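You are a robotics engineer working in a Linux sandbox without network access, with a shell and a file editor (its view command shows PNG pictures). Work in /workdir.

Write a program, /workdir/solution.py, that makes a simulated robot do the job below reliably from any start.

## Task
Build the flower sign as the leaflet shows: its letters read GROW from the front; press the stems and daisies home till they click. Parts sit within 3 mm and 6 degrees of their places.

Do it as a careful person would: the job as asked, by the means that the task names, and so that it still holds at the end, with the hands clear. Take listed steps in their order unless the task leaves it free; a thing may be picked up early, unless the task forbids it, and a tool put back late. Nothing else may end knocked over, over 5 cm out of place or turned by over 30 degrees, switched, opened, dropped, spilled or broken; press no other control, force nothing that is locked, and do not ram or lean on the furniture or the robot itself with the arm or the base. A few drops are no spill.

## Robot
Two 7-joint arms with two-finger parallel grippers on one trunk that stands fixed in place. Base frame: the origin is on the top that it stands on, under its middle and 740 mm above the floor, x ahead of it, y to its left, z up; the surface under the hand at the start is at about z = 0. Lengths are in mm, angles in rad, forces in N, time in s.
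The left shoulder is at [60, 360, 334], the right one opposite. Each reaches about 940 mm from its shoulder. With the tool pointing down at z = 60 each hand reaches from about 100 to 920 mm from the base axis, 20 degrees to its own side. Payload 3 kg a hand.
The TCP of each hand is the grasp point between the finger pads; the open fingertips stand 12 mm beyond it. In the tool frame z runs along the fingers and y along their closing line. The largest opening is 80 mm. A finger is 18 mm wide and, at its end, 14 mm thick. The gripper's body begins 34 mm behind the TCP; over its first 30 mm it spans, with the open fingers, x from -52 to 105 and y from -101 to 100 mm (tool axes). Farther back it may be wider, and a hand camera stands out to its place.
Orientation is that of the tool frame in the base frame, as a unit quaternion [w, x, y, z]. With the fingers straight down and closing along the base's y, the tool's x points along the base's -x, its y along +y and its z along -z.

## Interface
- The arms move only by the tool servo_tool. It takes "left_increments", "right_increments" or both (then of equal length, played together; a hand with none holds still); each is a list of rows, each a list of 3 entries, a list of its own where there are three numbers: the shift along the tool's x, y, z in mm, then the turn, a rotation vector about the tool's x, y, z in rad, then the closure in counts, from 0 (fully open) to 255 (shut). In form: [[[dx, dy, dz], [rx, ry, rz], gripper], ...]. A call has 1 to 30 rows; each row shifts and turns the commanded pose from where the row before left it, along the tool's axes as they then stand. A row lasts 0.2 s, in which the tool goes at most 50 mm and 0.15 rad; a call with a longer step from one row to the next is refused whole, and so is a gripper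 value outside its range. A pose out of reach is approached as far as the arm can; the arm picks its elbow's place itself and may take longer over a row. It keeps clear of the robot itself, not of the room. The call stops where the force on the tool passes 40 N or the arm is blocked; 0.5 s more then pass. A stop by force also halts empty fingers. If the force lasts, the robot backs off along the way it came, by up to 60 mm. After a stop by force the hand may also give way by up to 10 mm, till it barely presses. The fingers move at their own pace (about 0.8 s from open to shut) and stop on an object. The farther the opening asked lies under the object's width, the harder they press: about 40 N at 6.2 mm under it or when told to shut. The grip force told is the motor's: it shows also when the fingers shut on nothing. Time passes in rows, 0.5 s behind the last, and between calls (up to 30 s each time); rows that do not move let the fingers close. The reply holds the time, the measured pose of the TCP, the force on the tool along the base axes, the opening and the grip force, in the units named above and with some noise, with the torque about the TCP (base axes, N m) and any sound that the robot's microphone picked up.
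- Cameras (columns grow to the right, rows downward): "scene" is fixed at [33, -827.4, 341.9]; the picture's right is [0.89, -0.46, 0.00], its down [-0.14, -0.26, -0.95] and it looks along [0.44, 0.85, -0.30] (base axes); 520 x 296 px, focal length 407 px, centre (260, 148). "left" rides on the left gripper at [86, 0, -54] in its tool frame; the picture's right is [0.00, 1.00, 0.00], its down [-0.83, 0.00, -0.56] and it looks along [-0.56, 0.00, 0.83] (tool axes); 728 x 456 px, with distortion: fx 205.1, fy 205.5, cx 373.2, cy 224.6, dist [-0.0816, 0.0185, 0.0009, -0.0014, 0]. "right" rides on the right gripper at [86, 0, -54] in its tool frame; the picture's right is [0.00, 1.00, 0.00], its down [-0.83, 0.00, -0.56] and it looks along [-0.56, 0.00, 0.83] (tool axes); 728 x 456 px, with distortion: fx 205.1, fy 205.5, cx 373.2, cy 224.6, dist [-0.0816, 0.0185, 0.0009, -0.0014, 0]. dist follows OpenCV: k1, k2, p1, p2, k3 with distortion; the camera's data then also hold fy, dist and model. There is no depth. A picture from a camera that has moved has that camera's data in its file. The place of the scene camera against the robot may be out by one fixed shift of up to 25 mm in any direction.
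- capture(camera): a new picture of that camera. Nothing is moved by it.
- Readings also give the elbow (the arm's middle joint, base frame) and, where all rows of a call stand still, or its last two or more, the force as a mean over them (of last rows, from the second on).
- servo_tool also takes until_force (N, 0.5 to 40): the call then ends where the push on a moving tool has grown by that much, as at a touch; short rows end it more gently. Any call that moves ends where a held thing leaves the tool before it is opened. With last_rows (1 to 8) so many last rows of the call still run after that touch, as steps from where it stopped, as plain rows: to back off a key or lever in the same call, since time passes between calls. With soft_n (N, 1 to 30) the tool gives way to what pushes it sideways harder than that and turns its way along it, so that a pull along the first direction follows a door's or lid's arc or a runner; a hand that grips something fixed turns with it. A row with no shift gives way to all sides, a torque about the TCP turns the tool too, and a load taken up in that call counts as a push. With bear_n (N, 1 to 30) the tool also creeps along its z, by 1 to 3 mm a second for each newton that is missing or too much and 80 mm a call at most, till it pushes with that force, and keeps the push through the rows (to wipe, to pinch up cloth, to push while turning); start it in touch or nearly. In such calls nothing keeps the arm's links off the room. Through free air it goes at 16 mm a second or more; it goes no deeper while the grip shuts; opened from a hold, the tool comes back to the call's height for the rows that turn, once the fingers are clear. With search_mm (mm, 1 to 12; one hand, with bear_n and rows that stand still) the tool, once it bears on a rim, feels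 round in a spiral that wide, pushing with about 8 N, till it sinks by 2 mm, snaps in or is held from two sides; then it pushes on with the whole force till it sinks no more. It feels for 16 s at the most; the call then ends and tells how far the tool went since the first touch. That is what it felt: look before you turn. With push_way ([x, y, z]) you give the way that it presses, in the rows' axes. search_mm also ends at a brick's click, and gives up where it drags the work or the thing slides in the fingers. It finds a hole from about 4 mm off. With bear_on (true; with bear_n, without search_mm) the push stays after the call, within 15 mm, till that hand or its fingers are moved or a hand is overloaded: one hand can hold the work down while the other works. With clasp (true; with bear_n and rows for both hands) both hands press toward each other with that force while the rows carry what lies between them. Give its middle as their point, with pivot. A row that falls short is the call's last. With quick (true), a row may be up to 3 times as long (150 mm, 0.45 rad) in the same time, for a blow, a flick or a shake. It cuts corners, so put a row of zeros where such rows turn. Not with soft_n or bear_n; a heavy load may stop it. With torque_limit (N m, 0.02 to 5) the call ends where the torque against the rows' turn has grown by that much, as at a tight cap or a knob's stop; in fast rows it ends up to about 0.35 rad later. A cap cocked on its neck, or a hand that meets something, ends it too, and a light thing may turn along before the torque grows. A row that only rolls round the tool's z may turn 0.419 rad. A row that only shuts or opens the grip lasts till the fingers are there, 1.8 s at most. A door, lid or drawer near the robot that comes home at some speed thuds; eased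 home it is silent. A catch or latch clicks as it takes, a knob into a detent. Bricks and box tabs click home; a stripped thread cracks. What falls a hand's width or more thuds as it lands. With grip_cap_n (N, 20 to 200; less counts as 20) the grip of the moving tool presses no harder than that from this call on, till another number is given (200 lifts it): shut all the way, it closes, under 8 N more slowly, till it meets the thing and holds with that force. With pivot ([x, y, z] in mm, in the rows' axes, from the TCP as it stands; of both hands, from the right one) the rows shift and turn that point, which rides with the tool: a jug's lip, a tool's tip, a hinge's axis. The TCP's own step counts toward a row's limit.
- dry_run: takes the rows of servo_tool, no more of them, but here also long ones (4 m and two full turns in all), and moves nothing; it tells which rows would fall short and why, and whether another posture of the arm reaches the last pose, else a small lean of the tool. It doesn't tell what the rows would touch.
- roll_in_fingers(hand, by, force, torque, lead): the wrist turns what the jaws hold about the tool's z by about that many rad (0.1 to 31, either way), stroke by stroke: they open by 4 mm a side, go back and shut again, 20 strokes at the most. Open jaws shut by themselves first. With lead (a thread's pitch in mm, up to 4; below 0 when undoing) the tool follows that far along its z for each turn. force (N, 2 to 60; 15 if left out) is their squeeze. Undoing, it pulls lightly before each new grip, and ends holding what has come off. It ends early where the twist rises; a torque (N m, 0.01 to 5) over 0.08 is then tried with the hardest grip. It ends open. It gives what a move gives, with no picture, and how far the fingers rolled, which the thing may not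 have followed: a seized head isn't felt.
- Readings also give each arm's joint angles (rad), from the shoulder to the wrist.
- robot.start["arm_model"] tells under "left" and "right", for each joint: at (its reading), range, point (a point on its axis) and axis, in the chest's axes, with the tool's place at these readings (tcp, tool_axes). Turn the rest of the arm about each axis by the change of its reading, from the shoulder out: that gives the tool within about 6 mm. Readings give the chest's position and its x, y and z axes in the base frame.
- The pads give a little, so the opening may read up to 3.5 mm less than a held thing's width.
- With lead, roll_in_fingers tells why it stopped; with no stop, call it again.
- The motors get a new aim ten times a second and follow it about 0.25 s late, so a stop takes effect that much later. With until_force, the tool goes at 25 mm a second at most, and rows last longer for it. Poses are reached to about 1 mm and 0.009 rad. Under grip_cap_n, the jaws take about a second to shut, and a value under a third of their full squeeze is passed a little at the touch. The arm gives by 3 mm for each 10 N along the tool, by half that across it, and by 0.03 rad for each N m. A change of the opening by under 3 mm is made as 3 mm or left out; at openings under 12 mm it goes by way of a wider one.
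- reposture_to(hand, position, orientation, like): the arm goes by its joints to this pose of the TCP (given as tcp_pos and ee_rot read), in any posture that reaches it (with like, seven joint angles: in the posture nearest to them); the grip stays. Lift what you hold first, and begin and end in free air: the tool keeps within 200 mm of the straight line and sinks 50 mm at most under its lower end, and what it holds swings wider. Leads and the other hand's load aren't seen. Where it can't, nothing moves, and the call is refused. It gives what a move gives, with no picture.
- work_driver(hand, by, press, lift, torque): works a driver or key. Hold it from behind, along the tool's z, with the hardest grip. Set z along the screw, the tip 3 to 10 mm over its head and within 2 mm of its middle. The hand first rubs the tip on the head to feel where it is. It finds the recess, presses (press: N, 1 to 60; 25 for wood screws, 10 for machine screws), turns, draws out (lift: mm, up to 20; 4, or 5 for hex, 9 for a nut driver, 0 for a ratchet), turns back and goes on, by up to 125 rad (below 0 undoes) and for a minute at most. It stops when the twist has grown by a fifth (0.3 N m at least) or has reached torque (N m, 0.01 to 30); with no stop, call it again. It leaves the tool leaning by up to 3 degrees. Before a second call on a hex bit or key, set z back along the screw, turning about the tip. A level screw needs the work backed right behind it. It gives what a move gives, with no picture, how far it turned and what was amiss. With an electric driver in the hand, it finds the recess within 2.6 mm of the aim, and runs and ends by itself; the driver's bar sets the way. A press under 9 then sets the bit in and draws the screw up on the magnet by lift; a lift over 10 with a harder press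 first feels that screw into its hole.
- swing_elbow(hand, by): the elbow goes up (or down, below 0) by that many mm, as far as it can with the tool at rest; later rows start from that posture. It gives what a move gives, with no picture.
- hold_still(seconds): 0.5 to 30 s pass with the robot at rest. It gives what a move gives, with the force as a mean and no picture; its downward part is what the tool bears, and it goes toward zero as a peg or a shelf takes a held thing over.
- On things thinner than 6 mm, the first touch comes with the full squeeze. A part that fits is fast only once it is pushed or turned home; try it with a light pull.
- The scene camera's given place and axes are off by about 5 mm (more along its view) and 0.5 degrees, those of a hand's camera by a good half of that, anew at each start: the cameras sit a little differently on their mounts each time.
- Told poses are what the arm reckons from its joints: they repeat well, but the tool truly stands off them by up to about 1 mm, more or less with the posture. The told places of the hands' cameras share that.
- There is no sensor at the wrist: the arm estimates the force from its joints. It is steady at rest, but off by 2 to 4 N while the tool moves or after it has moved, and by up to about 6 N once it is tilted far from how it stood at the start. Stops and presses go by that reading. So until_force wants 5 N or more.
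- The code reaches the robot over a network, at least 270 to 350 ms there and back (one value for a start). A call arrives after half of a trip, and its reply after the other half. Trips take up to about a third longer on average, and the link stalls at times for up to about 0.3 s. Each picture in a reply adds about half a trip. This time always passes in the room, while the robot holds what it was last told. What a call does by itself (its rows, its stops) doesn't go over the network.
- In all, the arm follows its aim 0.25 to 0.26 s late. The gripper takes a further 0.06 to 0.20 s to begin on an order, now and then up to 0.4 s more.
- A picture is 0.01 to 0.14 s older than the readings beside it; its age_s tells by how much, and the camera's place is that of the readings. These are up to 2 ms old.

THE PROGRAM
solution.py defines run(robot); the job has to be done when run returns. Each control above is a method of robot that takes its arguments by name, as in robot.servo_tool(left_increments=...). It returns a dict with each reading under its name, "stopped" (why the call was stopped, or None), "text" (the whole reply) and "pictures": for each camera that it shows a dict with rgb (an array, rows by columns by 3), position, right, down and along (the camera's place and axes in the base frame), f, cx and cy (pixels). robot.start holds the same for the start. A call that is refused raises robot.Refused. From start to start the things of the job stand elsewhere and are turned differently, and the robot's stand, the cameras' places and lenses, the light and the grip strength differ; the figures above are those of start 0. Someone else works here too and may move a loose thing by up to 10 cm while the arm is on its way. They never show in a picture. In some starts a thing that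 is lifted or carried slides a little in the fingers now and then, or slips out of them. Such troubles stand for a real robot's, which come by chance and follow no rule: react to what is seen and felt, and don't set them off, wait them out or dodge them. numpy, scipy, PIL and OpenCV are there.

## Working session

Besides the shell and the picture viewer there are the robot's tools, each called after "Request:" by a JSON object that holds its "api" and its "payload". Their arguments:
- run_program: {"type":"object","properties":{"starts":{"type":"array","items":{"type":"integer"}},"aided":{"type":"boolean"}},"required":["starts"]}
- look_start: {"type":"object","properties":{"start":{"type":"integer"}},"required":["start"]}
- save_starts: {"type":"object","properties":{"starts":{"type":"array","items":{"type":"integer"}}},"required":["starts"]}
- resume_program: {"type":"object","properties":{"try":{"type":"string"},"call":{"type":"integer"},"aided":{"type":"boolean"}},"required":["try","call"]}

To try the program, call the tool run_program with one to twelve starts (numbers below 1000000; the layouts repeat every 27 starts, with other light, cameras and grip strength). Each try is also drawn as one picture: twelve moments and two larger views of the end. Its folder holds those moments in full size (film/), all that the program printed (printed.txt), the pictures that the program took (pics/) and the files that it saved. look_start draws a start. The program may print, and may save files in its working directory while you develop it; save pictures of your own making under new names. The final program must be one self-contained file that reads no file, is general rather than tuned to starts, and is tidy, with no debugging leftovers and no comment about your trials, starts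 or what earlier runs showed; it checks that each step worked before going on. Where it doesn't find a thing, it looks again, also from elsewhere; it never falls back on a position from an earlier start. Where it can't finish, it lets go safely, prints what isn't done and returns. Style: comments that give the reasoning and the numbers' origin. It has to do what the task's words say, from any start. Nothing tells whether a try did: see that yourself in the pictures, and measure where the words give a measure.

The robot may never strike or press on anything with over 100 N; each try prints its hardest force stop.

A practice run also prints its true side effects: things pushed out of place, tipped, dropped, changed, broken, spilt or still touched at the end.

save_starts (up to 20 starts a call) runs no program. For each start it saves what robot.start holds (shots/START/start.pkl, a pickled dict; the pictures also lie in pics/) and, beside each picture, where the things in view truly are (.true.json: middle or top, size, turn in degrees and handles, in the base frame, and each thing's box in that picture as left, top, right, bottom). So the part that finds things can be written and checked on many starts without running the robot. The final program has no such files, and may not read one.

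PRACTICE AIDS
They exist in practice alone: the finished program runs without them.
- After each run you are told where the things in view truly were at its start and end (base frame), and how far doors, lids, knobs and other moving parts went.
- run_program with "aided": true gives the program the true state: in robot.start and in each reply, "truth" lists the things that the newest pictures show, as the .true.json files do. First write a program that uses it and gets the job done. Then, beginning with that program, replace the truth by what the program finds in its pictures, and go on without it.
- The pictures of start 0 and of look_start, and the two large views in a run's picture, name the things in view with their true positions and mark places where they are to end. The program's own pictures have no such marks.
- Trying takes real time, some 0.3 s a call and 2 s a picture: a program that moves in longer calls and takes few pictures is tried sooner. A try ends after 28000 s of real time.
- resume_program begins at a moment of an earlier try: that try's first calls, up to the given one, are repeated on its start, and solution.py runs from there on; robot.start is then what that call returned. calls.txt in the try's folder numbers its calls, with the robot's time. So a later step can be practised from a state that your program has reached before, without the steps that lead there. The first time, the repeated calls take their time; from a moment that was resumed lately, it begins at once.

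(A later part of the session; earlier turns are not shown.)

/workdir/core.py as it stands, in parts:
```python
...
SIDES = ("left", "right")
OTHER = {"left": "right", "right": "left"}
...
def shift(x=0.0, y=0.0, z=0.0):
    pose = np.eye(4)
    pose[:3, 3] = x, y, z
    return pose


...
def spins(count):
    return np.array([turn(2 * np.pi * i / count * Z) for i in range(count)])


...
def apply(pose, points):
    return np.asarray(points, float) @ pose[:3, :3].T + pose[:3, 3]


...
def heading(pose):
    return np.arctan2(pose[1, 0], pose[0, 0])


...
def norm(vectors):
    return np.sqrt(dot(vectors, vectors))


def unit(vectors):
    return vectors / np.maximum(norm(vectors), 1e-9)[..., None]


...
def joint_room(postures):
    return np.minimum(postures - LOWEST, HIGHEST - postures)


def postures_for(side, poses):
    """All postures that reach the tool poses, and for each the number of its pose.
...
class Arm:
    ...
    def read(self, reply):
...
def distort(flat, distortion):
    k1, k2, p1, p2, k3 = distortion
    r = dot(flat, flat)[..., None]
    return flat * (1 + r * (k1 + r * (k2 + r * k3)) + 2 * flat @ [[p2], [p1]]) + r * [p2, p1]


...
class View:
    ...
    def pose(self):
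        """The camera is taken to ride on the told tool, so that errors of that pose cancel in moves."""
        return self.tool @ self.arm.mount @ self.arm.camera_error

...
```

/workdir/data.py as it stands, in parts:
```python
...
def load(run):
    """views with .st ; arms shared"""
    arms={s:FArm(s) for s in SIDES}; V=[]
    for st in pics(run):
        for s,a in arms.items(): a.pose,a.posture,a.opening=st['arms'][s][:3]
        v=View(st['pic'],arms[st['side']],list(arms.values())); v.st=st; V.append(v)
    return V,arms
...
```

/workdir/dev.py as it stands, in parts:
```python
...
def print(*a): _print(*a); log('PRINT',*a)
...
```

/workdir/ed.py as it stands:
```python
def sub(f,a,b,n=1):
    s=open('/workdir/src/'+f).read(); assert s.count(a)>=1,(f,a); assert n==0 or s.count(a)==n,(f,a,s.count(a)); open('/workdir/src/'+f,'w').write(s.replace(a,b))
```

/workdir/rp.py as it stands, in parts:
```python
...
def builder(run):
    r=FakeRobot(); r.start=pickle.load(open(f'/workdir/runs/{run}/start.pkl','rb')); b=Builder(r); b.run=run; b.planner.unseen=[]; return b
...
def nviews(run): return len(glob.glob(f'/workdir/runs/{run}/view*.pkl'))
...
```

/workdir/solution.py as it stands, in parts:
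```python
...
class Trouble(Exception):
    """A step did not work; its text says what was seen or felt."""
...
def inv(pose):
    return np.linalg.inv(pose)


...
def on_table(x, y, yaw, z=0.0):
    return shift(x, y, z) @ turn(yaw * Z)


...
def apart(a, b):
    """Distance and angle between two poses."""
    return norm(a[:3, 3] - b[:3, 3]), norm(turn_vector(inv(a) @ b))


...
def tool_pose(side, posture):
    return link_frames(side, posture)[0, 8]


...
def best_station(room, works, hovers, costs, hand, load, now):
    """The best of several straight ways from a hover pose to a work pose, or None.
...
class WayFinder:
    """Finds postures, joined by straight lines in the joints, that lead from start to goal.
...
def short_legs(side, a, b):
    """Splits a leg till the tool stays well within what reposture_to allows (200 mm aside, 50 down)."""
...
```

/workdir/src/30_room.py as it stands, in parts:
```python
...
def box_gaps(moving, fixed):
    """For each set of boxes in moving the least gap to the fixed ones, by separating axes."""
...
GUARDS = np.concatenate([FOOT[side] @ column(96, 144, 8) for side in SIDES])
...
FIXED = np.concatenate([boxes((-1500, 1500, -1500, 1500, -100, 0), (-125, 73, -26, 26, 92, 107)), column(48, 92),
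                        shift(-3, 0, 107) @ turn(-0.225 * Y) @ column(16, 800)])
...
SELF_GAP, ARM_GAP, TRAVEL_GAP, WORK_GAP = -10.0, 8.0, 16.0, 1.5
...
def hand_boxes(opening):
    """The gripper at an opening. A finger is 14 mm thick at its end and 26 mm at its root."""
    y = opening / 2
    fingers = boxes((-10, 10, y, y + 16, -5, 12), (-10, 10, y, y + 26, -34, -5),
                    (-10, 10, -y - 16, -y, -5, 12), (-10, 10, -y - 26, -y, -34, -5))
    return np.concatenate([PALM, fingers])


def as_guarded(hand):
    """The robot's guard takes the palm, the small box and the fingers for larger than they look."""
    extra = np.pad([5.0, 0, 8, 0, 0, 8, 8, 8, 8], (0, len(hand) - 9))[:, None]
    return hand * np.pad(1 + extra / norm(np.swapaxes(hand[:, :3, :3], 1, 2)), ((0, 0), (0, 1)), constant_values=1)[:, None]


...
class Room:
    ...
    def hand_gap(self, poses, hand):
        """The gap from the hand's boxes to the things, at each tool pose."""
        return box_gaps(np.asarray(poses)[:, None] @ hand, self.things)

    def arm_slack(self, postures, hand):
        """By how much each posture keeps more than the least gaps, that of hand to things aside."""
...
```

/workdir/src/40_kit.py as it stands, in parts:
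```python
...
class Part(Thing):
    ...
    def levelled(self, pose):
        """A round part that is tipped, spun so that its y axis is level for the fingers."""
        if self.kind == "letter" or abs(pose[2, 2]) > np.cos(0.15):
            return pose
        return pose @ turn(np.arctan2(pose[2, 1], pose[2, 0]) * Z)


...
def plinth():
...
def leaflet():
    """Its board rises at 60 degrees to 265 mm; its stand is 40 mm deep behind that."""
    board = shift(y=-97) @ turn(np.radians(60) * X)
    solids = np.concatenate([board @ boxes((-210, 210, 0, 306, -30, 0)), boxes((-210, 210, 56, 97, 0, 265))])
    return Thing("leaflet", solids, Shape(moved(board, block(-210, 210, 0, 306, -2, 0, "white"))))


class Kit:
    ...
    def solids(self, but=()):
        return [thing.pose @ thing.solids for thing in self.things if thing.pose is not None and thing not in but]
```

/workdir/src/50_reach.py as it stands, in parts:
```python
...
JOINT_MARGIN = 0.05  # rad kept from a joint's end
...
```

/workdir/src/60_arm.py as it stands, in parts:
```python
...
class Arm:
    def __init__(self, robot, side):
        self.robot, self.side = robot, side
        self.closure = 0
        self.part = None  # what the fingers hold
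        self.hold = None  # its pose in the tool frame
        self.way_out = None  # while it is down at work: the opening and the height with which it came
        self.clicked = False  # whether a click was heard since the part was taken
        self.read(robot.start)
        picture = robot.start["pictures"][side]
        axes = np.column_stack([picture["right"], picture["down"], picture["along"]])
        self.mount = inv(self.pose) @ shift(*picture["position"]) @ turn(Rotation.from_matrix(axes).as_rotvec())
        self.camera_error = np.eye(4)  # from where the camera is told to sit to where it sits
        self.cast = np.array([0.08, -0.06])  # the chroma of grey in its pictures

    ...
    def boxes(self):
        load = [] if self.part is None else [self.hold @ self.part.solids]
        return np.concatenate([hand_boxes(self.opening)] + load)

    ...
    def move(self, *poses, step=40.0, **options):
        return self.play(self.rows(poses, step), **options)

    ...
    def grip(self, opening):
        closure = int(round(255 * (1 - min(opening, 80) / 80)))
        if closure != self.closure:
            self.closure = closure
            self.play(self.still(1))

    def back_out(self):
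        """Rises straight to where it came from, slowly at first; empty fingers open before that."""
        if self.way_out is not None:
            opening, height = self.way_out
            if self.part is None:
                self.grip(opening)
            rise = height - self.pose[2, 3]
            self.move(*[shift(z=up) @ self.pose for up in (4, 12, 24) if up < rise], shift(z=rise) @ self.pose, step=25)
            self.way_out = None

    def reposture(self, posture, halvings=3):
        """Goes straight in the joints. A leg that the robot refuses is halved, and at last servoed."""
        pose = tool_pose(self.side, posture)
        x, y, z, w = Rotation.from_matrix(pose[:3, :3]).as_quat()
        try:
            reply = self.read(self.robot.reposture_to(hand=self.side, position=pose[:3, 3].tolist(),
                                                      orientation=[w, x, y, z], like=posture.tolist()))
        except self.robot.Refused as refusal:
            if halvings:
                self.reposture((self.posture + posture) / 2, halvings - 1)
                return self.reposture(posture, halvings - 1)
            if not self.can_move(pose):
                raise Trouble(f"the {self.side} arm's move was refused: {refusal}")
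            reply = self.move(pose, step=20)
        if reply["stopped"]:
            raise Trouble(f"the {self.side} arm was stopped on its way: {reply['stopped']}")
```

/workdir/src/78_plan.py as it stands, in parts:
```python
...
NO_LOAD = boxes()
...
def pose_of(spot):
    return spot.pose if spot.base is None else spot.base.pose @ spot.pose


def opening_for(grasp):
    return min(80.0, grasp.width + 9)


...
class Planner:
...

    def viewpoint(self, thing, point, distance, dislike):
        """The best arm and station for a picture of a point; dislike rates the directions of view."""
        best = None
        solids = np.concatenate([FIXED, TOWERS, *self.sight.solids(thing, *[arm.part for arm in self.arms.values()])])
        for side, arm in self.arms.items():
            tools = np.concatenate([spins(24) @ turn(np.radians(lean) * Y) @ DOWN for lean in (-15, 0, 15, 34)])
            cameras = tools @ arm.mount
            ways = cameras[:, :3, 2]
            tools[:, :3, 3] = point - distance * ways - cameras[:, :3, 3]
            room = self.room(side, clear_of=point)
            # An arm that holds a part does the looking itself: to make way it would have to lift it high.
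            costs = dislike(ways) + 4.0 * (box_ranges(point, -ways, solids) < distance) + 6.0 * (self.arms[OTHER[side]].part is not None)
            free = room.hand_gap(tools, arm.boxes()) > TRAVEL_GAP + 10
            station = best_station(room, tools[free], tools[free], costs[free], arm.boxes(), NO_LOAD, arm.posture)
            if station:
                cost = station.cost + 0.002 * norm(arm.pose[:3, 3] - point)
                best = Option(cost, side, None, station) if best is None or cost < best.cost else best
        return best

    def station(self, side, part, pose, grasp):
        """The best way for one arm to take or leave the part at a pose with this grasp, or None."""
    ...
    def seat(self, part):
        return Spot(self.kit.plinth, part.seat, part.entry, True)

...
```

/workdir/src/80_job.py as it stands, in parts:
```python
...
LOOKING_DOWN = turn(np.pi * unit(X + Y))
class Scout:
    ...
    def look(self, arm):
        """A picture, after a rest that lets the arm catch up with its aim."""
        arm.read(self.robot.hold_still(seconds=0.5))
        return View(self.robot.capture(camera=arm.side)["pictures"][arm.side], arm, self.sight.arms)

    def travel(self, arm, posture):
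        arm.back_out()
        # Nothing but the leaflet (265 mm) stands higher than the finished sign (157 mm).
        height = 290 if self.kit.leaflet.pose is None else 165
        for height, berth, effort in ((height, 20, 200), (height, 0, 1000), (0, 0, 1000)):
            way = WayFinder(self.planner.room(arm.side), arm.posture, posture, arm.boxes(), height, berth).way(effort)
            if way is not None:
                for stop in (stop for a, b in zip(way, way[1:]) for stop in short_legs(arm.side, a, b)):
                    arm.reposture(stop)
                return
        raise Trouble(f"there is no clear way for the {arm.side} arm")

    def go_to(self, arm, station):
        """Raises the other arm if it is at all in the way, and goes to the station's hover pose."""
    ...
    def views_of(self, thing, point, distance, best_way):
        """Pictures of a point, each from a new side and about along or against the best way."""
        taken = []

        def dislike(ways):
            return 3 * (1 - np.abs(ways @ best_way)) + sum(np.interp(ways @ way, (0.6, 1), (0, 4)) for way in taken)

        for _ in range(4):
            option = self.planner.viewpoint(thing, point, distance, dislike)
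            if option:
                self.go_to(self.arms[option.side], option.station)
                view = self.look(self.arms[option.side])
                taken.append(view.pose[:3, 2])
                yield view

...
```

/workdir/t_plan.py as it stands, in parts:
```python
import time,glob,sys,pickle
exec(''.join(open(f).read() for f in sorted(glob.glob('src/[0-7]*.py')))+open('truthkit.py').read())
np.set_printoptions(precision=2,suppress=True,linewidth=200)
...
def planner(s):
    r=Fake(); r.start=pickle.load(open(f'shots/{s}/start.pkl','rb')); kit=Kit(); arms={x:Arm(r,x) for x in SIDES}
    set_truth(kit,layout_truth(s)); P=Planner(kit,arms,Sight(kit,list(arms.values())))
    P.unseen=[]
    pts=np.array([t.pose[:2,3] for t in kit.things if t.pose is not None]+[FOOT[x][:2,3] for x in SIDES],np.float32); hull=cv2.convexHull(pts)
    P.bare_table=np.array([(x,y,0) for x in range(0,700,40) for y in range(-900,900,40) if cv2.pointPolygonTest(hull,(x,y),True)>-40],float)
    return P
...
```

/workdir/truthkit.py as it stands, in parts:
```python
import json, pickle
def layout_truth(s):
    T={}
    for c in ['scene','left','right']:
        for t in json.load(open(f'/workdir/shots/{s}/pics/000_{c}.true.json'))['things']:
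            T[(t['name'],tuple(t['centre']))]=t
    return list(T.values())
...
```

```bash
cd /workdir; python3 - <<'EOF'
s=open('truthkit.py').read()
s=s.replace("def layout_truth(s):\n","def layout_truth(s):\n    L=pickle.load(open('/workdir/layouts.pkl','rb'))\n    if s%27 in L: return L[s%27]\n")
open('truthkit.py','w').write(s)
EOF
cat > pl.sh <<'EOF'
#!/bin/bash
cd /workdir; (OMP_NUM_THREADS=1 python3 t_plan.py $1 > o1.txt 2>&1 &  OMP_NUM_THREADS=1 python3 t_plan.py $2 > o2.txt 2>&1; wait); cat o1.txt o2.txt | cut -c1-260
EOF
chmod +x pl.sh; ./pl.sh 1,3,4,5,7,14 15,17,18,20,23,24,25
```

```text
1 W l30@ 2.2 | O l45 1.7 | R l0 2.1 | G l0 1.1 | s r0 0.6 | l l0 0.2 | ps l45 1.7 | pl r45 1.8 | p l52 2.6 | w l0 0.8 11s 
3 G r-12 2.5 RELAYp | G r0@ 1.4 | O l35 1.5 | W l12 1.0 | R l55 3.9 RELAYl | R r24 1.8 | l r0 0.8 | s l0 0.2 | pl l45 2.6 | ps l45 1.7 | w r0 0.7 | p r0 0.8 40s 
4 W l75@ 4.0 | O l45 1.9 | R l35 1.4 | G l0 1.3 | s l45 2.0 | l l0 0.3 | ps l45 2.0 | pl r45 1.7 | p l52 2.4 | w l0 0.8 21s 
5 W l0 0.9 | G r0 0.4 | O r0 1.0 | R r0 1.3 | s l0 0.7 | l r15 0.7 | ps r45 1.9 | pl r45 2.4 | p l0 0.6 | w l0 4.6 17s 
7 W l30@ 2.4 | O l45 1.7 | R l75@ 4.0 | G l0 1.8 | s l15 1.0 | l l0 0.3 | ps l38 2.5 | pl l45 1.8 | p r0 0.8 | w l-24 6.4 36s 
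14 W r0@ 1.5 | O r0 0.6 | R r0 0.4 | G r0 0.5 | s r0 0.4 | l r0 0.3 | ps r38 5.3 | pl l45 5.8 | p r0 0.8 | w r0 0.5 18s 
15 G l0 2.4 | R l45 3.3 | O l35 1.5 | W l24 1.0 | l r-15 1.2 | s r0 0.1 | pl r-30 9.7 RELAY | pl l45 1.7 | ps r52 2.0 | **['white daisy', 'purple daisy']** | **white daisy** | p r0 0.5 27s 
17 O rw-15 3.1 | W l0 1.7 | G r0 0.4 | R r0@ 1.2 | s l0 0.6 | l r0 0.2 | ps r0 3.3 RELAY | ps r38 2.3 | pl l0 2.9 RELAY | pl l45 1.9 | **['white daisy', 'purple daisy']** | **white daisy** | p l0 0.6 21s 
18 R lw-30 3.9 | G l35 4.9 RELAYp | G l60@ 3.9 | O l35 1.9 | W l24 1.2 | l l30 1.5 | s r0 0.1 | pl l45 1.8 | ps r38 2.1 | w l30 1.8 | p r0 0.6 40s 
20 G l0 3.9 RELAYp | G rw-15 2.9 | R l60@ 5.1 | O l35 1.9 | W l24 1.2 | l l45 1.8 | s r0 0.1 | pl r0 2.9 RELAY | pl l45 1.9 | ps l45 1.4 | w r30 2.3 | p r0 0.6 30s 
23 G r0 0.5 | W l0 1.0 | R r0 0.5 | O r12 1.0 | l r30 1.4 | s l0 0.4 | **['pot for the long stem', 'pot for the short stem']** | **pot for the long stem** | ps l38 2.0 | w r0 0.8 | p l-15 1.6 21s 
24 G r0 0.2 | W r0 0.4 | R r0 0.1 | O r0 0.1 | s r0 0.4 | l r0 0.5 | ps l45 1.4 | pl r60 4.1 | p l0 1.2 | w l0 0.6 11s 
25 R l12 4.9 RELAY | R rw0 1.9 | G l-35 5.1 RELAYp | G l75@ 4.1 | O l45 2.1 | W l35 1.3 | l r30 1.4 | s r0 0.2 | pl l45 1.8 | ps l45 1.7 | w r-15 1.5 36s ['purple daisy']
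```

```bash
cd /workdir; cat > t44.py <<'EOF'
from t_plan import *
def why(P,part,pose,grasps):
  for side in SIDES:
    for grasp in grasps:
        works = part.levelled(pose) @ part.spins @ grasp.pose; works = works[works[:, 2, 2] < 0.1]
        if not len(works): continue
        room = P.room(side, but=[part], clear_of=pose[:3, 3]); hand=hand_boxes(opening_for(grasp))
        g=box_gaps(works[:, None] @ as_guarded(hand), GUARDS); h=room.hand_gap(works,hand)
        up=np.min([room.hand_gap(shift(z=u)@works,hand) for u in range(0,200,20)],axis=0)
        ok=(g>SELF_GAP)&(up>WORK_GAP); best=-99; n=0
        if ok.any():
            q,c=postures_for(side,works[ok]); q=q[joint_room(q).min(axis=1)>JOINT_MARGIN]; n=len(q)
            if n: best=room.arm_slack(q[:1500],hand).max()
        st=P.station(side,part,pose,grasp)
        print(side[0],'lean %.0f'%np.degrees(np.arcsin(grasp.pose[2,0])),'guard ok',(g>SELF_GAP).sum(),'best hand gap %.1f, with way up %.1f'%(h[g>SELF_GAP].max(initial=-99),up[g>SELF_GAP].max(initial=-99)),'n',ok.sum(),'postures',n,'slack %.1f'%best,st and round(st.cost,1))
if __name__=='__main__':
  for s in (15,17):
    P=planner(s); kit=P.kit
    for p in kit.parts[:8]: p.fitted=True
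    print(s,[p.pose[:3,3] for p in kit.daisies],pose_of(P.seat(kit.daisies[0]))[:3,3])
    why(P,kit.daisies[0],kit.daisies[0].pose,kit.daisies[0].grasps)
  P=planner(23); kit=P.kit
  for p in kit.parts[:6]: p.fitted=True
  print(pose_of(P.seat(kit.pots[0]))[:3,3],kit.plinth.pose[:3,3],np.degrees(heading(kit.plinth.pose)),kit.leaflet.pose[:3,3],np.degrees(heading(kit.leaflet.pose)))
  why(P,kit.pots[0],pose_of(P.seat(kit.pots[0])),kit.pots[0].grasps[5:])
EOF
OMP_NUM_THREADS=1 python3 t44.py
```

```text
15 [array([ 305., -136.,  -10.]), array([472., -32.,   0.])] [281.11 432.89 138.  ]
l lean 0 guard ok 40 best hand gap -8.1, with way up -8.1 n 0 postures 0 slack -99.0 None
l lean -24 guard ok 40 best hand gap -8.7, with way up -8.7 n 0 postures 0 slack -99.0 None
l lean -15 guard ok 40 best hand gap -8.4, with way up -8.4 n 0 postures 0 slack -99.0 None
l lean 15 guard ok 40 best hand gap -8.4, with way up -8.4 n 0 postures 0 slack -99.0 None
l lean 30 guard ok 40 best hand gap -8.9, with way up -8.9 n 0 postures 0 slack -99.0 None
l lean 45 guard ok 40 best hand gap -10.8, with way up -10.8 n 0 postures 0 slack -99.0 None
l lean 52 guard ok 40 best hand gap -10.5, with way up -10.5 n 0 postures 0 slack -99.0 None
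r lean 0 guard ok 40 best hand gap -8.1, with way up -8.1 n 0 postures 0 slack -99.0 None
r lean -24 guard ok 40 best hand gap -8.7, with way up -8.7 n 0 postures 0 slack -99.0 None
r lean -15 guard ok 40 best hand gap -8.4, with way up -8.4 n 0 postures 0 slack -99.0 None
r lean 15 guard ok 40 best hand gap -8.4, with way up -8.4 n 0 postures 0 slack -99.0 None
r lean 30 guard ok 40 best hand gap -8.9, with way up -8.9 n 0 postures 0 slack -99.0 None
r lean 45 guard ok 40 best hand gap -10.8, with way up -10.8 n 0 postures 0 slack -99.0 None
r lean 52 guard ok 40 best hand gap -10.5, with way up -10.5 n 0 postures 0 slack -99.0 None
17 [array([ 378., -416.,   -1.]), array([ 127., -180.,    0.])] [252.05 120.97 138.  ]
l lean 0 guard ok 40 best hand gap -6.0, with way up -6.0 n 0 postures 0 slack -99.0 None
l lean -24 guard ok 40 best hand gap -4.4, with way up -4.4 n 0 postures 0 slack -99.0 None
l lean -15 guard ok 40 best hand gap -4.2, with way up -4.2 n 0 postures 0 slack -99.0 None
l lean 15 guard ok 40 best hand gap -4.2, with way up -4.2 n 0 postures 0 slack -99.0 None
l lean 30 guard ok 40 best hand gap -4.5, with way up -4.5 n 0 postures 0 slack -99.0 None
l lean 45 guard ok 40 best hand gap -4.7, with way up -4.7 n 0 postures 0 slack -99.0 None
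l lean 52 guard ok 40 best hand gap -5.6, with way up -5.6 n 0 postures 0 slack -99.0 None
r lean 0 guard ok 40 best hand gap -6.0, with way up -6.0 n 0 postures 0 slack -99.0 None
r lean -24 guard ok 40 best hand gap -4.4, with way up -4.4 n 0 postures 0 slack -99.0 None
r lean -15 guard ok 40 best hand gap -4.2, with way up -4.2 n 0 postures 0 slack -99.0 None
r lean 15 guard ok 40 best hand gap -4.2, with way up -4.2 n 0 postures 0 slack -99.0 None
r lean 30 guard ok 40 best hand gap -4.5, with way up -4.5 n 0 postures 0 slack -99.0 None
r lean 45 guard ok 40 best hand gap -4.7, with way up -4.7 n 0 postures 0 slack -99.0 None
r lean 52 guard ok 40 best hand gap -5.6, with way up -5.6 n 0 postures 0 slack -99.0 None
[149.89 186.89  28.  ] [156.  12.   0.] -88.0 [509. -29.   0.] -93.0
l lean 38 guard ok 30 best hand gap 0.9, with way up 0.9 n 0 postures 0 slack -99.0 None
l lean 45 guard ok 26 best hand gap -0.1, with way up -0.1 n 0 postures 0 slack -99.0 None
l lean 52 guard ok 26 best hand gap -1.7, with way up -1.7 n 0 postures 0 slack -99.0 None
l lean 60 guard ok 26 best hand gap 1.0, with way up 1.0 n 0 postures 0 slack -99.0 None
l lean 68 guard ok 26 best hand gap 1.9, with way up 1.9 n 1 postures 40 slack 1.7 8.2
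l lean 76 guard ok 26 best hand gap 3.0, with way up 3.0 n 1 postures 41 slack 2.9 7.8
r lean 38 guard ok 30 best hand gap 0.9, with way up 0.9 n 0 postures 0 slack -99.0 None
r lean 45 guard ok 26 best hand gap -0.1, with way up -0.1 n 0 postures 0 slack -99.0 None
r lean 52 guard ok 26 best hand gap -1.7, with way up -1.7 n 0 postures 0 slack -99.0 None
r lean 60 guard ok 26 best hand gap 1.0, with way up 1.0 n 0 postures 0 slack -99.0 None
r lean 68 guard ok 26 best hand gap 1.9, with way up 1.9 n 1 postures 19 slack 1.7 8.2
r lean 76 guard ok 26 best hand gap 3.0, with way up 3.0 n 1 postures 15 slack 2.9 8.0
```

```bash
cd /workdir; cat > t45.py <<'EOF'
from t_plan import *
print([t for t in layout_truth(15) if 'daisy' in t['name']],[t for t in layout_truth(17) if 'daisy' in t['name']])
P=planner(23); kit=P.kit
for p in kit.parts[:6]: p.fitted=True
P.sight.solids()
part=kit.pots[0]; pose=pose_of(P.seat(part))
for grasp in part.grasps[5:9]:
    hand=hand_boxes(opening_for(grasp)); print('lean %.0f'%np.degrees(np.arcsin(grasp.pose[2,0])))
    for w in pose@part.spins@grasp.pose:
        H=w@hand; res=[]
        for t in kit.things:
            if t is not part and t.pose is not None:
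                g=np.min([box_gaps((shift(z=u)@H)[:,None],t.pose@t.solids) for u in range(0,140,10)],axis=0); res.append((g.min(),t.name,g.argmin()))
        g=box_gaps(H[:,None],FIXED); res.append((g.min(),'fixed',g.argmin()))
        gg=box_gaps((w@as_guarded(hand))[:,None],GUARDS)
        res.sort()
        if res[0][0]>-6 and gg.min()>-20: print('  from %.0f'%np.degrees(np.arctan2(-w[1,2],-w[0,2])),'guard %.0f h%d'%(gg.min(),gg.argmin()),[(round(a,1),b,int(c)) for a,b,c in res[:3]])
EOF
OMP_NUM_THREADS=1 python3 t45.py | sed 's/np.float64//g'
```

```text
[{'name': 'daisy head', 'centre': [305.0, -136.0, 18.0], 'size': [46.0, 46.0, 17.0], 'yaw': 94.0, 'tilt': 56, 'foot_top_z': [-10.0, 46.0]}, {'name': 'daisy head', 'centre': [472.0, -32.0, 9.0], 'size': [46.0, 46.0, 17.0], 'yaw': -154.0, 'tilt': 0, 'foot_top_z': [0.0, 17.0]}] [{'name': 'daisy head', 'centre': [378.0, -416.0, 19.0], 'size': [46.0, 46.0, 17.0], 'yaw': 15.0, 'tilt': 34, 'foot_top_z': [-1.0, 39.0]}, {'name': 'daisy head', 'centre': [127.0, -180.0, 9.0], 'size': [46.0, 46.0, 17.0], 'yaw': 74.0, 'tilt': 0, 'foot_top_z': [0.0, 17.0]}]
lean 38
  from 10 guard 4 h0 [((-5.1), 'G', 8), ((1.2), 'long stem', 4), ((12.3), 'R', 0)]
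  from 17 guard -3 h0 [((-1.7), 'G', 7), ((0.9), 'long stem', 4), ((13.1), 'plinth', 5)]
  from 24 guard -8 h0 [((-1.5), 'G', 7), ((0.7), 'long stem', 4), ((13.1), 'plinth', 5)]
  from 32 guard -9 h0 [((-0.4), 'G', 7), ((0.6), 'long stem', 4), ((13.1), 'plinth', 5)]
  from 40 guard -13 h0 [((0.5), 'long stem', 4), ((4.4), 'G', 7), ((13.1), 'plinth', 5)]
  from 47 guard -17 h0 [((0.4), 'long stem', 4), ((8.9), 'G', 7), ((13.1), 'plinth', 5)]
  from 92 guard -16 h1 [((1.5), 'long stem', 4), ((13.1), 'plinth', 5), ((26.4), 'G', 5)]
  from 100 guard -10 h2 [((1.2), 'long stem', 4), ((13.1), 'plinth', 5), ((24.9), 'G', 5)]
  from 107 guard -10 h2 [((0.9), 'long stem', 4), ((13.1), 'plinth', 5), ((22.8), 'G', 5)]
  from 114 guard -8 h2 [((0.7), 'long stem', 4), ((13.1), 'plinth', 5), ((20.1), 'G', 5)]
  from 122 guard -10 h2 [((0.6), 'long stem', 4), ((13.1), 'plinth', 5), ((16.8), 'G', 5)]
  from 130 guard -10 h2 [((0.5), 'long stem', 4), ((13.1), 'G', 5), ((13.1), 'plinth', 5)]
  from 137 guard -8 h2 [((0.4), 'long stem', 4), ((8.9), 'G', 5), ((13.1), 'plinth', 5)]
  from 144 guard -19 h1 [((0.5), 'long stem', 4), ((4.4), 'G', 5), ((13.1), 'plinth', 5)]
lean 45
  from 10 guard 7 h0 [((-3.3), 'G', 8), ((5.4), 'long stem', 3), ((12.7), 'plinth', 5)]
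  from 17 guard -1 h0 [((-1.6), 'G', 7), ((5.1), 'long stem', 3), ((12.7), 'plinth', 5)]
  from 24 guard -7 h0 [((-1.4), 'G', 7), ((4.8), 'long stem', 3), ((12.7), 'plinth', 5)]
  from 32 guard -9 h0 [((-0.1), 'G', 7), ((4.7), 'long stem', 3), ((12.7), 'plinth', 5)]
  from 40 guard -13 h0 [((4.6), 'long stem', 3), ((4.7), 'G', 7), ((12.7), 'plinth', 5)]
  from 47 guard -18 h0 [((4.5), 'long stem', 3), ((9.2), 'G', 7), ((12.7), 'plinth', 5)]
  from 100 guard -16 h1 [((5.4), 'long stem', 3), ((12.7), 'plinth', 5), ((25.2), 'G', 5)]
  from 107 guard -14 h2 [((5.1), 'long stem', 3), ((12.7), 'plinth', 5), ((23.1), 'G', 5)]
  from 114 guard -12 h2 [((4.8), 'long stem', 3), ((12.7), 'plinth', 5), ((20.3), 'G', 5)]
  from 122 guard -14 h2 [((4.7), 'long stem', 3), ((12.7), 'plinth', 5), ((17.1), 'G', 5)]
  from 130 guard -14 h2 [((4.6), 'long stem', 3), ((12.7), 'plinth', 5), ((13.4), 'G', 5)]
  from 137 guard -16 h1 [((4.5), 'long stem', 3), ((9.2), 'G', 5), ((12.7), 'plinth', 5)]
lean 52
  from 10 guard 10 h0 [((-1.7), 'long stem', 3), ((-1.5), 'G', 8), ((12.4), 'plinth', 5)]
  from 17 guard 2 h0 [((-1.7), 'long stem', 3), ((-1.5), 'G', 7), ((12.4), 'plinth', 5)]
  from 24 guard -5 h0 [((-1.7), 'long stem', 3), ((-1.3), 'G', 7), ((12.4), 'plinth', 5)]
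  from 32 guard -9 h0 [((-1.7), 'long stem', 3), ((0.3), 'G', 7), ((12.4), 'plinth', 5)]
  from 40 guard -13 h0 [((-1.7), 'long stem', 3), ((5.1), 'G', 7), ((12.4), 'plinth', 5)]
  from 47 guard -18 h0 [((-1.7), 'long stem', 3), ((9.6), 'G', 7), ((12.4), 'plinth', 5)]
  from 107 guard -16 h2 [((-1.7), 'long stem', 3), ((12.4), 'plinth', 5), ((23.5), 'G', 5)]
  from 114 guard -14 h2 [((-1.7), 'long stem', 3), ((12.4), 'plinth', 5), ((20.8), 'G', 5)]
  from 122 guard -16 h2 [((-1.7), 'long stem', 3), ((12.4), 'plinth', 5), ((17.5), 'G', 5)]
  from 130 guard -17 h1 [((-1.7), 'long stem', 3), ((12.4), 'plinth', 5), ((13.8), 'G', 5)]
lean 60
  from 2 guard 24 h0 [((-4.5), 'G', 8), ((3.5), 'long stem', 3), ((12.3), 'plinth', 5)]
  from 10 guard 13 h0 [((-1.0), 'G', 7), ((3.1), 'long stem', 3), ((12.3), 'plinth', 5)]
  from 17 guard 4 h0 [((-1.3), 'G', 7), ((2.8), 'long stem', 3), ((12.3), 'plinth', 5)]
  from 24 guard -3 h0 [((-1.0), 'G', 7), ((2.5), 'long stem', 3), ((12.3), 'plinth', 5)]
  from 32 guard -9 h0 [((1.0), 'G', 7), ((2.3), 'long stem', 3), ((12.3), 'plinth', 5)]
  from 40 guard -13 h0 [((2.1), 'long stem', 3), ((5.8), 'G', 7), ((12.3), 'plinth', 5)]
  from 47 guard -18 h0 [((2.1), 'long stem', 3), ((10.3), 'G', 7), ((12.3), 'plinth', 5)]
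  from 114 guard -17 h1 [((2.5), 'long stem', 3), ((12.3), 'plinth', 5), ((21.5), 'G', 5)]
  from 122 guard -19 h1 [((2.3), 'long stem', 3), ((12.3), 'plinth', 5), ((18.2), 'G', 5)]
```

```bash
cd /workdir; python3 - <<'EOF'
from rp import *
b=builder('024_start69'); ims=[]
# views in which the other hand shows from the side
for run in ('024_start69','024_start55','024_start61','024_start74'):
  b=builder(run)
  for n in range(0,nviews(run)):
    st=pickle.load(open(f'/workdir/runs/{run}/view%03d.pkl'%n,'rb')); o=st['arms'][OTHER[st['side']]]['pose']; p=st['pic']
    d=o[:3,3]-p['position']; 
    if norm(d)<420 and unit(d)@p['along']>0.5: print(run,n,norm(d).round(),(unit(d)@o[:3,:3]).round(2))
EOF
ls v | head -80; ls runs | head -30
```

```text
a.png
b.png
c.png
flowers.png
leaf0.png
leaf1.png
leaf2.png
leaf3.png
leaf4.png
leaf5.png
letters.png
ms.png
plinth0.png
scene0.png
scene1.png
scene2.png
surv.png
002_start1
004_start0
005_start0
006_start0
007_start0
008_start0
009_start18
010_start0
011_start10
011_start2
011_start5
012_start0
013_start0
014_start0
015_start0
016_start0
017_start0
018_start2
018_start5
019_start27
019_start28
019_start29
019_start30
019_start31
019_start32
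020_start34
020_start35
020_start39
020_start42
020_start44
```

```bash
cd /workdir; cat > e11.py <<'EOF'
def run(robot):
    import pickle
    b=Scout(robot); L,R=b.arms['left'],b.arms['right']
    for a in (L,R): a.move(shift(z=480-a.pose[2,3])@a.pose)
    t=np.eye(4); t[:3,0]=(0,0,-1); t[:3,2]=(0,-1,0); t[:3,1]=np.cross(t[:3,2],t[:3,0]); t[:3,3]=(420,40,420)
    eye=np.array([420,50,570.]); tools=np.array([on_table(*eye[:2],np.pi/2+a,eye[2]) for a in (0,.2,-.2)])@LOOKING_DOWN@inv(R.mount)
    st=best_station(b.planner.room('left',clear_of=eye),t[None],t[None],np.zeros(1),L.boxes(),NO_LOAD,L.posture); print(st and st.cost)
    b.go_to(L,st); L.grip(40)
    st=best_station(b.planner.room('right'),tools,tools,np.zeros(3),R.boxes(),NO_LOAD,R.posture); print(st and st.cost)
    b.travel(R,st.posture); v=b.look(R)
    pickle.dump((v.rgb,v.pose,L.pose,L.opening,v.focal,v.centre,v.distortion),open('f.pkl','wb'))
EOF
python3 - <<'EOF'
from ed import sub
sub('60_arm.py','''    def back_out(self):
        """Rises straight to where it came from, slowly at first; empty fingers open before that."""
        if self.way_out is not None:
            opening, height = self.way_out
            if self.part is None:
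                self.grip(opening)
            rise = height - self.pose[2, 3]
            self.move(*[shift(z=up) @ self.pose for up in (4, 12, 24) if up < rise], shift(z=rise) @ self.pose, step=25)
            self.way_out = None

    def reposture(self, posture, halvings=3):
        """Goes straight in the joints. A leg that the robot refuses is halved, and at last servoed."""
''','''    def back_out(self):
        """Goes up, slowly at first, and over to where it came from; empty fingers open before that."""
        if self.way_out is not None:
            opening, hover = self.way_out
            if self.part is None:
                self.grip(opening)
            rise = hover[2, 3] - self.pose[2, 3]
            self.move(*[shift(z=up) @ self.pose for up in (4, 12, 24) if up < rise], shift(z=rise) @ self.pose,
                      shift(*hover[:3, 3] - self.pose[:3, 3]) @ self.pose, step=25)
            self.way_out = None

    def reposture(self, posture, halvings=3):
        """Goes straight in the joints. A leg that the robot refuses is halved, and at last servoed.

        Returns whether the arm kept to the planned postures, as the servo places the elbow itself.
        """
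''')
sub('60_arm.py','''                self.reposture((self.posture + posture) / 2, halvings - 1)
                return self.reposture(posture, halvings - 1)
''','''                return all(self.reposture(stop, halvings - 1) for stop in ((self.posture + posture) / 2, posture))
''')
sub('60_arm.py','''was stopped on its way: {reply['stopped']}")
''','''was stopped on its way: {reply['stopped']}")
        return np.abs(self.posture - posture).max() < 0.25
''')
sub('60_arm.py','the opening and the height with which it came','the opening and the hover pose with which it came')
sub('80_job.py','''        # Nothing but the leaflet (265 mm) stands higher than the finished sign (157 mm).
        height = 290 if self.kit.leaflet.pose is None else 165
        for height, berth, effort in ((height, 20, 200), (height, 0, 1000), (0, 0, 1000)):
            way = WayFinder(self.planner.room(arm.side), arm.posture, posture, arm.boxes(), height, berth).way(effort)
            if way is not None:
                for stop in (stop for a, b in zip(way, way[1:]) for stop in short_legs(arm.side, a, b)):
                    arm.reposture(stop)
                return
        raise Trouble(f"there is no clear way for the {arm.side} arm")
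''','''        for _ in range(4):
            kept_to_plan = all(arm.reposture(stop) for stop in self.planner.stops(arm, posture))
            distance, angle = apart(arm.pose, tool_pose(arm.side, posture))
            if kept_to_plan or distance < 5 and angle < 0.05:
                return
        raise Trouble(f"the {arm.side} arm does not keep to its way")
''')
sub('78_plan.py','''    def viewpoint(self''','''    def stops(self, arm, posture):
        """The postures by which an arm gets to this one: on a roomy way if there is one."""
        # Nothing but the leaflet (265 mm) stands higher than the finished sign (157 mm).
        high = 290 if self.kit.leaflet.pose is None else 165
        for height, widening, berth, effort in ((high, 0.15, 14, 200), (high, 0.06, 0, 800), (0, 0.0, 0, 1000)):
            way = WayFinder(self.room(arm.side), arm.posture, posture, arm.boxes(), height, widening, berth).way(effort)
            if way is not None:
                return [stop for a, b in zip(way, way[1:]) for stop in short_legs(arm.side, a, b)]
        raise Trouble(f"there is no clear way for the {arm.side} arm")

    def viewpoint(self''')
EOF
cat src/[0-9]*.py e11.py > solution.py; python3 -m py_compile solution.py
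```

```text
(no output)
```

Request:
{"api": "run_program", "payload": {"starts": [0], "aided": true}}

```text
start 0: the program crashed; ended at 34 s after 13 calls; force stops 0; side effects: none; picture: runs/026_start0/film.png
truly, at the start (base frame, mm): sign plinth middle [200.0, 52.0, 14.0], turned -94.0 degrees; gee letter middle [383.0, 225.0, 53.0], turned 92.0 degrees; ar letter middle [313.0, 224.0, 53.0], turned -88.0 degrees; oh letter middle [310.0, 319.0, 53.0], turned -88.0 degrees; double-u letter middle [380.0, 318.0, 53.0], turned -88.0 degrees; little pot middle [517.0, -256.0, 14.0], turned 56.0 degrees; little pot middle [390.0, -140.0, 14.0], turned -157.0 degrees; long stem middle [360.0, -305.0, 75.0], turned -90.0 degrees; daisy head middle [317.0, -392.0, 9.0], turned 162.0 degrees; short stem middle [360.0, -225.0, 57.0], turned -90.0 degrees; daisy head middle [237.0, -282.0, 9.0], turned -95.0 degrees; leaflet middle [557.0, 9.0, 133.0], turned -91.0 degrees; flower holder middle [320.0, -265.0, 14.0], turned -90.0 degrees; letter holder middle [347.0, 273.0, 11.0], turned -88.0 degrees; pencil middle [600.0, -500.0, 4.0], turned -50.0 degrees
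truly, at the end (base frame, mm): sign plinth middle [200.0, 52.0, 14.0], turned -94.0 degrees; gee letter middle [383.0, 225.0, 53.0], turned 92.0 degrees; ar letter middle [313.0, 224.0, 53.0], turned -88.0 degrees; oh letter middle [310.0, 319.0, 53.0], turned -88.0 degrees; double-u letter middle [380.0, 318.0, 53.0], turned -88.0 degrees; little pot middle [517.0, -256.0, 14.0], turned 56.0 degrees; little pot middle [390.0, -140.0, 14.0], turned -157.0 degrees; long stem middle [360.0, -305.0, 75.0], turned -90.0 degrees; daisy head middle [317.0, -392.0, 9.0], turned 162.0 degrees; short stem middle [360.0, -225.0, 57.0], turned -90.0 degrees; daisy head middle [237.0, -282.0, 9.0], turned -95.0 degrees; leaflet middle [557.0, 9.0, 133.0], turned -91.0 degrees
              ~~~~~~~~~~~~~~~~~~~~~~~^^^^^^^^^^^^^^^^^^^^^^^^^^^^^^^^^^^^^^^^^^^^^^^
                                              orientation=[w, x, y, z], like=posture.tolist()))
                                              ^^^^^^^^^^^^^^^^^^^^^^^^^^^^^^^^^^^^^^^^^^^^^^^^
           ~~~~~~~~~~~~^^
Refused: it found no way there; nothing moved

During handling of the above exception, another exception occurred:

Traceback (most recent call last):
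  File "solution.py", line 2078, in run
    b.travel(R,st.posture); v=b.look(R)
    ~~~~~~~~^^^^^^^^^^^^^^
  File "solution.py", line 1751, in travel
    kept_to_plan = all(arm.reposture(stop) for stop in self.planner.stops(arm, posture))
  File "solution.py", line 1751, in <genexpr>
    kept_to_plan = all(arm.reposture(stop) for stop in self.planner.stops(arm, posture))
                       ~~~~~~~~~~~~~^^^^^^
  File "solution.py", line 909, in reposture
    return all(self.reposture(stop, halvings - 1) for stop in ((self.posture + posture) / 2, posture))
  File "solution.py", line 909, in <genexpr>
    return all(self.reposture(stop, halvings - 1) for stop in ((self.posture + posture) / 2, posture))
               ~~~~~~~~~~~~~~^^^^^^^^^^^^^^^^^^^^
  File "solution.py", line 909, in reposture
    return all(self.reposture(stop, halvings - 1) for stop in ((self.posture + posture) / 2, posture))
  File "solution.py", line 909, in <genexpr>
    return all(self.reposture(stop, halvings - 1) for stop in ((self.posture + posture) / 2, posture))
               ~~~~~~~~~~~~~~^^^^^^^^^^^^^^^^^^^^
  File "solution.py", line 909, in reposture
    return all(self.reposture(stop, halvings - 1) for stop in ((self.posture + posture) / 2, posture))
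  File "solution.py", line 909, in <genexpr>
    return all(self.reposture(stop, halvings - 1) for stop in ((self.posture + posture) / 2, posture))
               ~~~~~~~~~~~~~~^^^^^^^^^^^^^^^^^^^^
  File "solution.py", line 911, in reposture
    raise Trouble(f"the {self.side} arm's move was refused: {refusal}")
<run_path>.Trouble: the right arm's move was refused: it found no way there; nothing moved
```

```bash
cd /workdir; cat runs/026_start0/printed.txt | head -3; tail -8 runs/026_start0/calls.txt | cut -c1-300; sed -i 's/420,50,570\./420,50,640./' e11.py; sed -i 's/    b.travel(R,st.posture); v=b.look(R)/    b.travel(R,st.posture)\n    for k in range(6):\n        if R.can_move(shift(z=-15)@R.pose): R.move(shift(z=-15)@R.pose)\n    print(R.pose[:3,3],b.planner.room("right").arm_slack(R.posture[None],R.boxes())+SELF_GAP); v=b.look(R)/' e11.py; cat src/[0-9]*.py e11.py > solution.py
```

```text
2.062204005044272
5.454366157681269
Traceback (most recent call last):
2 3.6 s servo_tool
3 11.8 s reposture_to
4 21.3 s reposture_to
5 22.7 s servo_tool
6 29.8 s reposture_to
7 31.5 s reposture_to
8 33.0 s reposture_to
9 33.7 s dry_run
```

Request:
{"api": "run_program", "payload": {"starts": [0], "aided": true}}

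```text
start 0: the program ran to its end; ended at 39 s after 18 calls; force stops 0; side effects: none; picture: runs/027_start0/film.png
truly, at the start (base frame, mm): sign plinth middle [200.0, 52.0, 14.0], turned -94.0 degrees; gee letter middle [383.0, 225.0, 53.0], turned 92.0 degrees; ar letter middle [313.0, 224.0, 53.0], turned -88.0 degrees; oh letter middle [310.0, 319.0, 53.0], turned -88.0 degrees; double-u letter middle [380.0, 318.0, 53.0], turned -88.0 degrees; little pot middle [517.0, -256.0, 14.0], turned 56.0 degrees; little pot middle [390.0, -140.0, 14.0], turned -157.0 degrees; long stem middle [360.0, -305.0, 75.0], turned -90.0 degrees; daisy head middle [317.0, -392.0, 9.0], turned 162.0 degrees; short stem middle [360.0, -225.0, 57.0], turned -90.0 degrees; daisy head middle [237.0, -282.0, 9.0], turned -95.0 degrees; leaflet middle [557.0, 9.0, 133.0], turned -91.0 degrees; flower holder middle [320.0, -265.0, 14.0], turned -90.0 degrees; letter holder middle [347.0, 273.0, 11.0], turned -88.0 degrees; pencil middle [600.0, -500.0, 4.0], turned -50.0 degrees
truly, at the end (base frame, mm): sign plinth middle [200.0, 52.0, 14.0], turned -94.0 degrees; gee letter middle [383.0, 225.0, 53.0], turned 92.0 degrees; ar letter middle [313.0, 224.0, 53.0], turned -88.0 degrees; oh letter middle [310.0, 319.0, 53.0], turned -88.0 degrees; double-u letter middle [380.0, 318.0, 53.0], turned -88.0 degrees; little pot middle [517.0, -256.0, 14.0], turned 56.0 degrees; little pot middle [390.0, -140.0, 14.0], turned -157.0 degrees; long stem middle [360.0, -305.0, 75.0], turned -90.0 degrees; daisy head middle [317.0, -392.0, 9.0], turned 162.0 degrees; short stem middle [360.0, -225.0, 57.0], turned -90.0 degrees; daisy head middle [237.0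, -282.0, 9.0], turned -95.0 degrees; leaflet middle [557.0, 9.0, 133.0], turned -91.0 degrees
2.062204005044272
2.037521734903118
[411.9  89.2 487.7] [-5.25971145]
```

```bash
cd /workdir; python3 - <<'EOF'
from rp import *
rgb,cam,T,w,f,c,d=pickle.load(open('runs/027_start0/f.pkl','rb'))
def px(P):
    l=(P-cam[:3,3])@cam[:3,:3]; return distort(l[...,:2]/l[...,2:],d)*f+c
# rectify the plane x=-9 of the left tool
ys=np.arange(-70,70,.125); zs=np.arange(-60,25,.125)
G=np.stack(np.meshgrid(ys,zs),-1); P=np.concatenate([np.full(G.shape[:2]+(1,),-9.),G],-1)
im=cv2.remap(rgb,px(apply(T,P)).astype(np.float32),None,cv2.INTER_CUBIC).clip(0,255).astype(np.uint8)[:,:,::-1].copy()
u=lambda y,z:(int((y+70)*8),int((z+60)*8))
for b in hand_boxes(w)[[0,5,6,7,8]]:
    cv2.rectangle(im,u(b[1,3]-b[1,1],b[2,3]-b[2,2]),u(b[1,3]+b[1,1],b[2,3]+b[2,2]),(0,255,0),1)
cv2.imwrite('v/a.png',im); print(w,norm(cam[:3,3]-T[:3,3]))
EOF
```

```text
40.0 162.50549719302478
```

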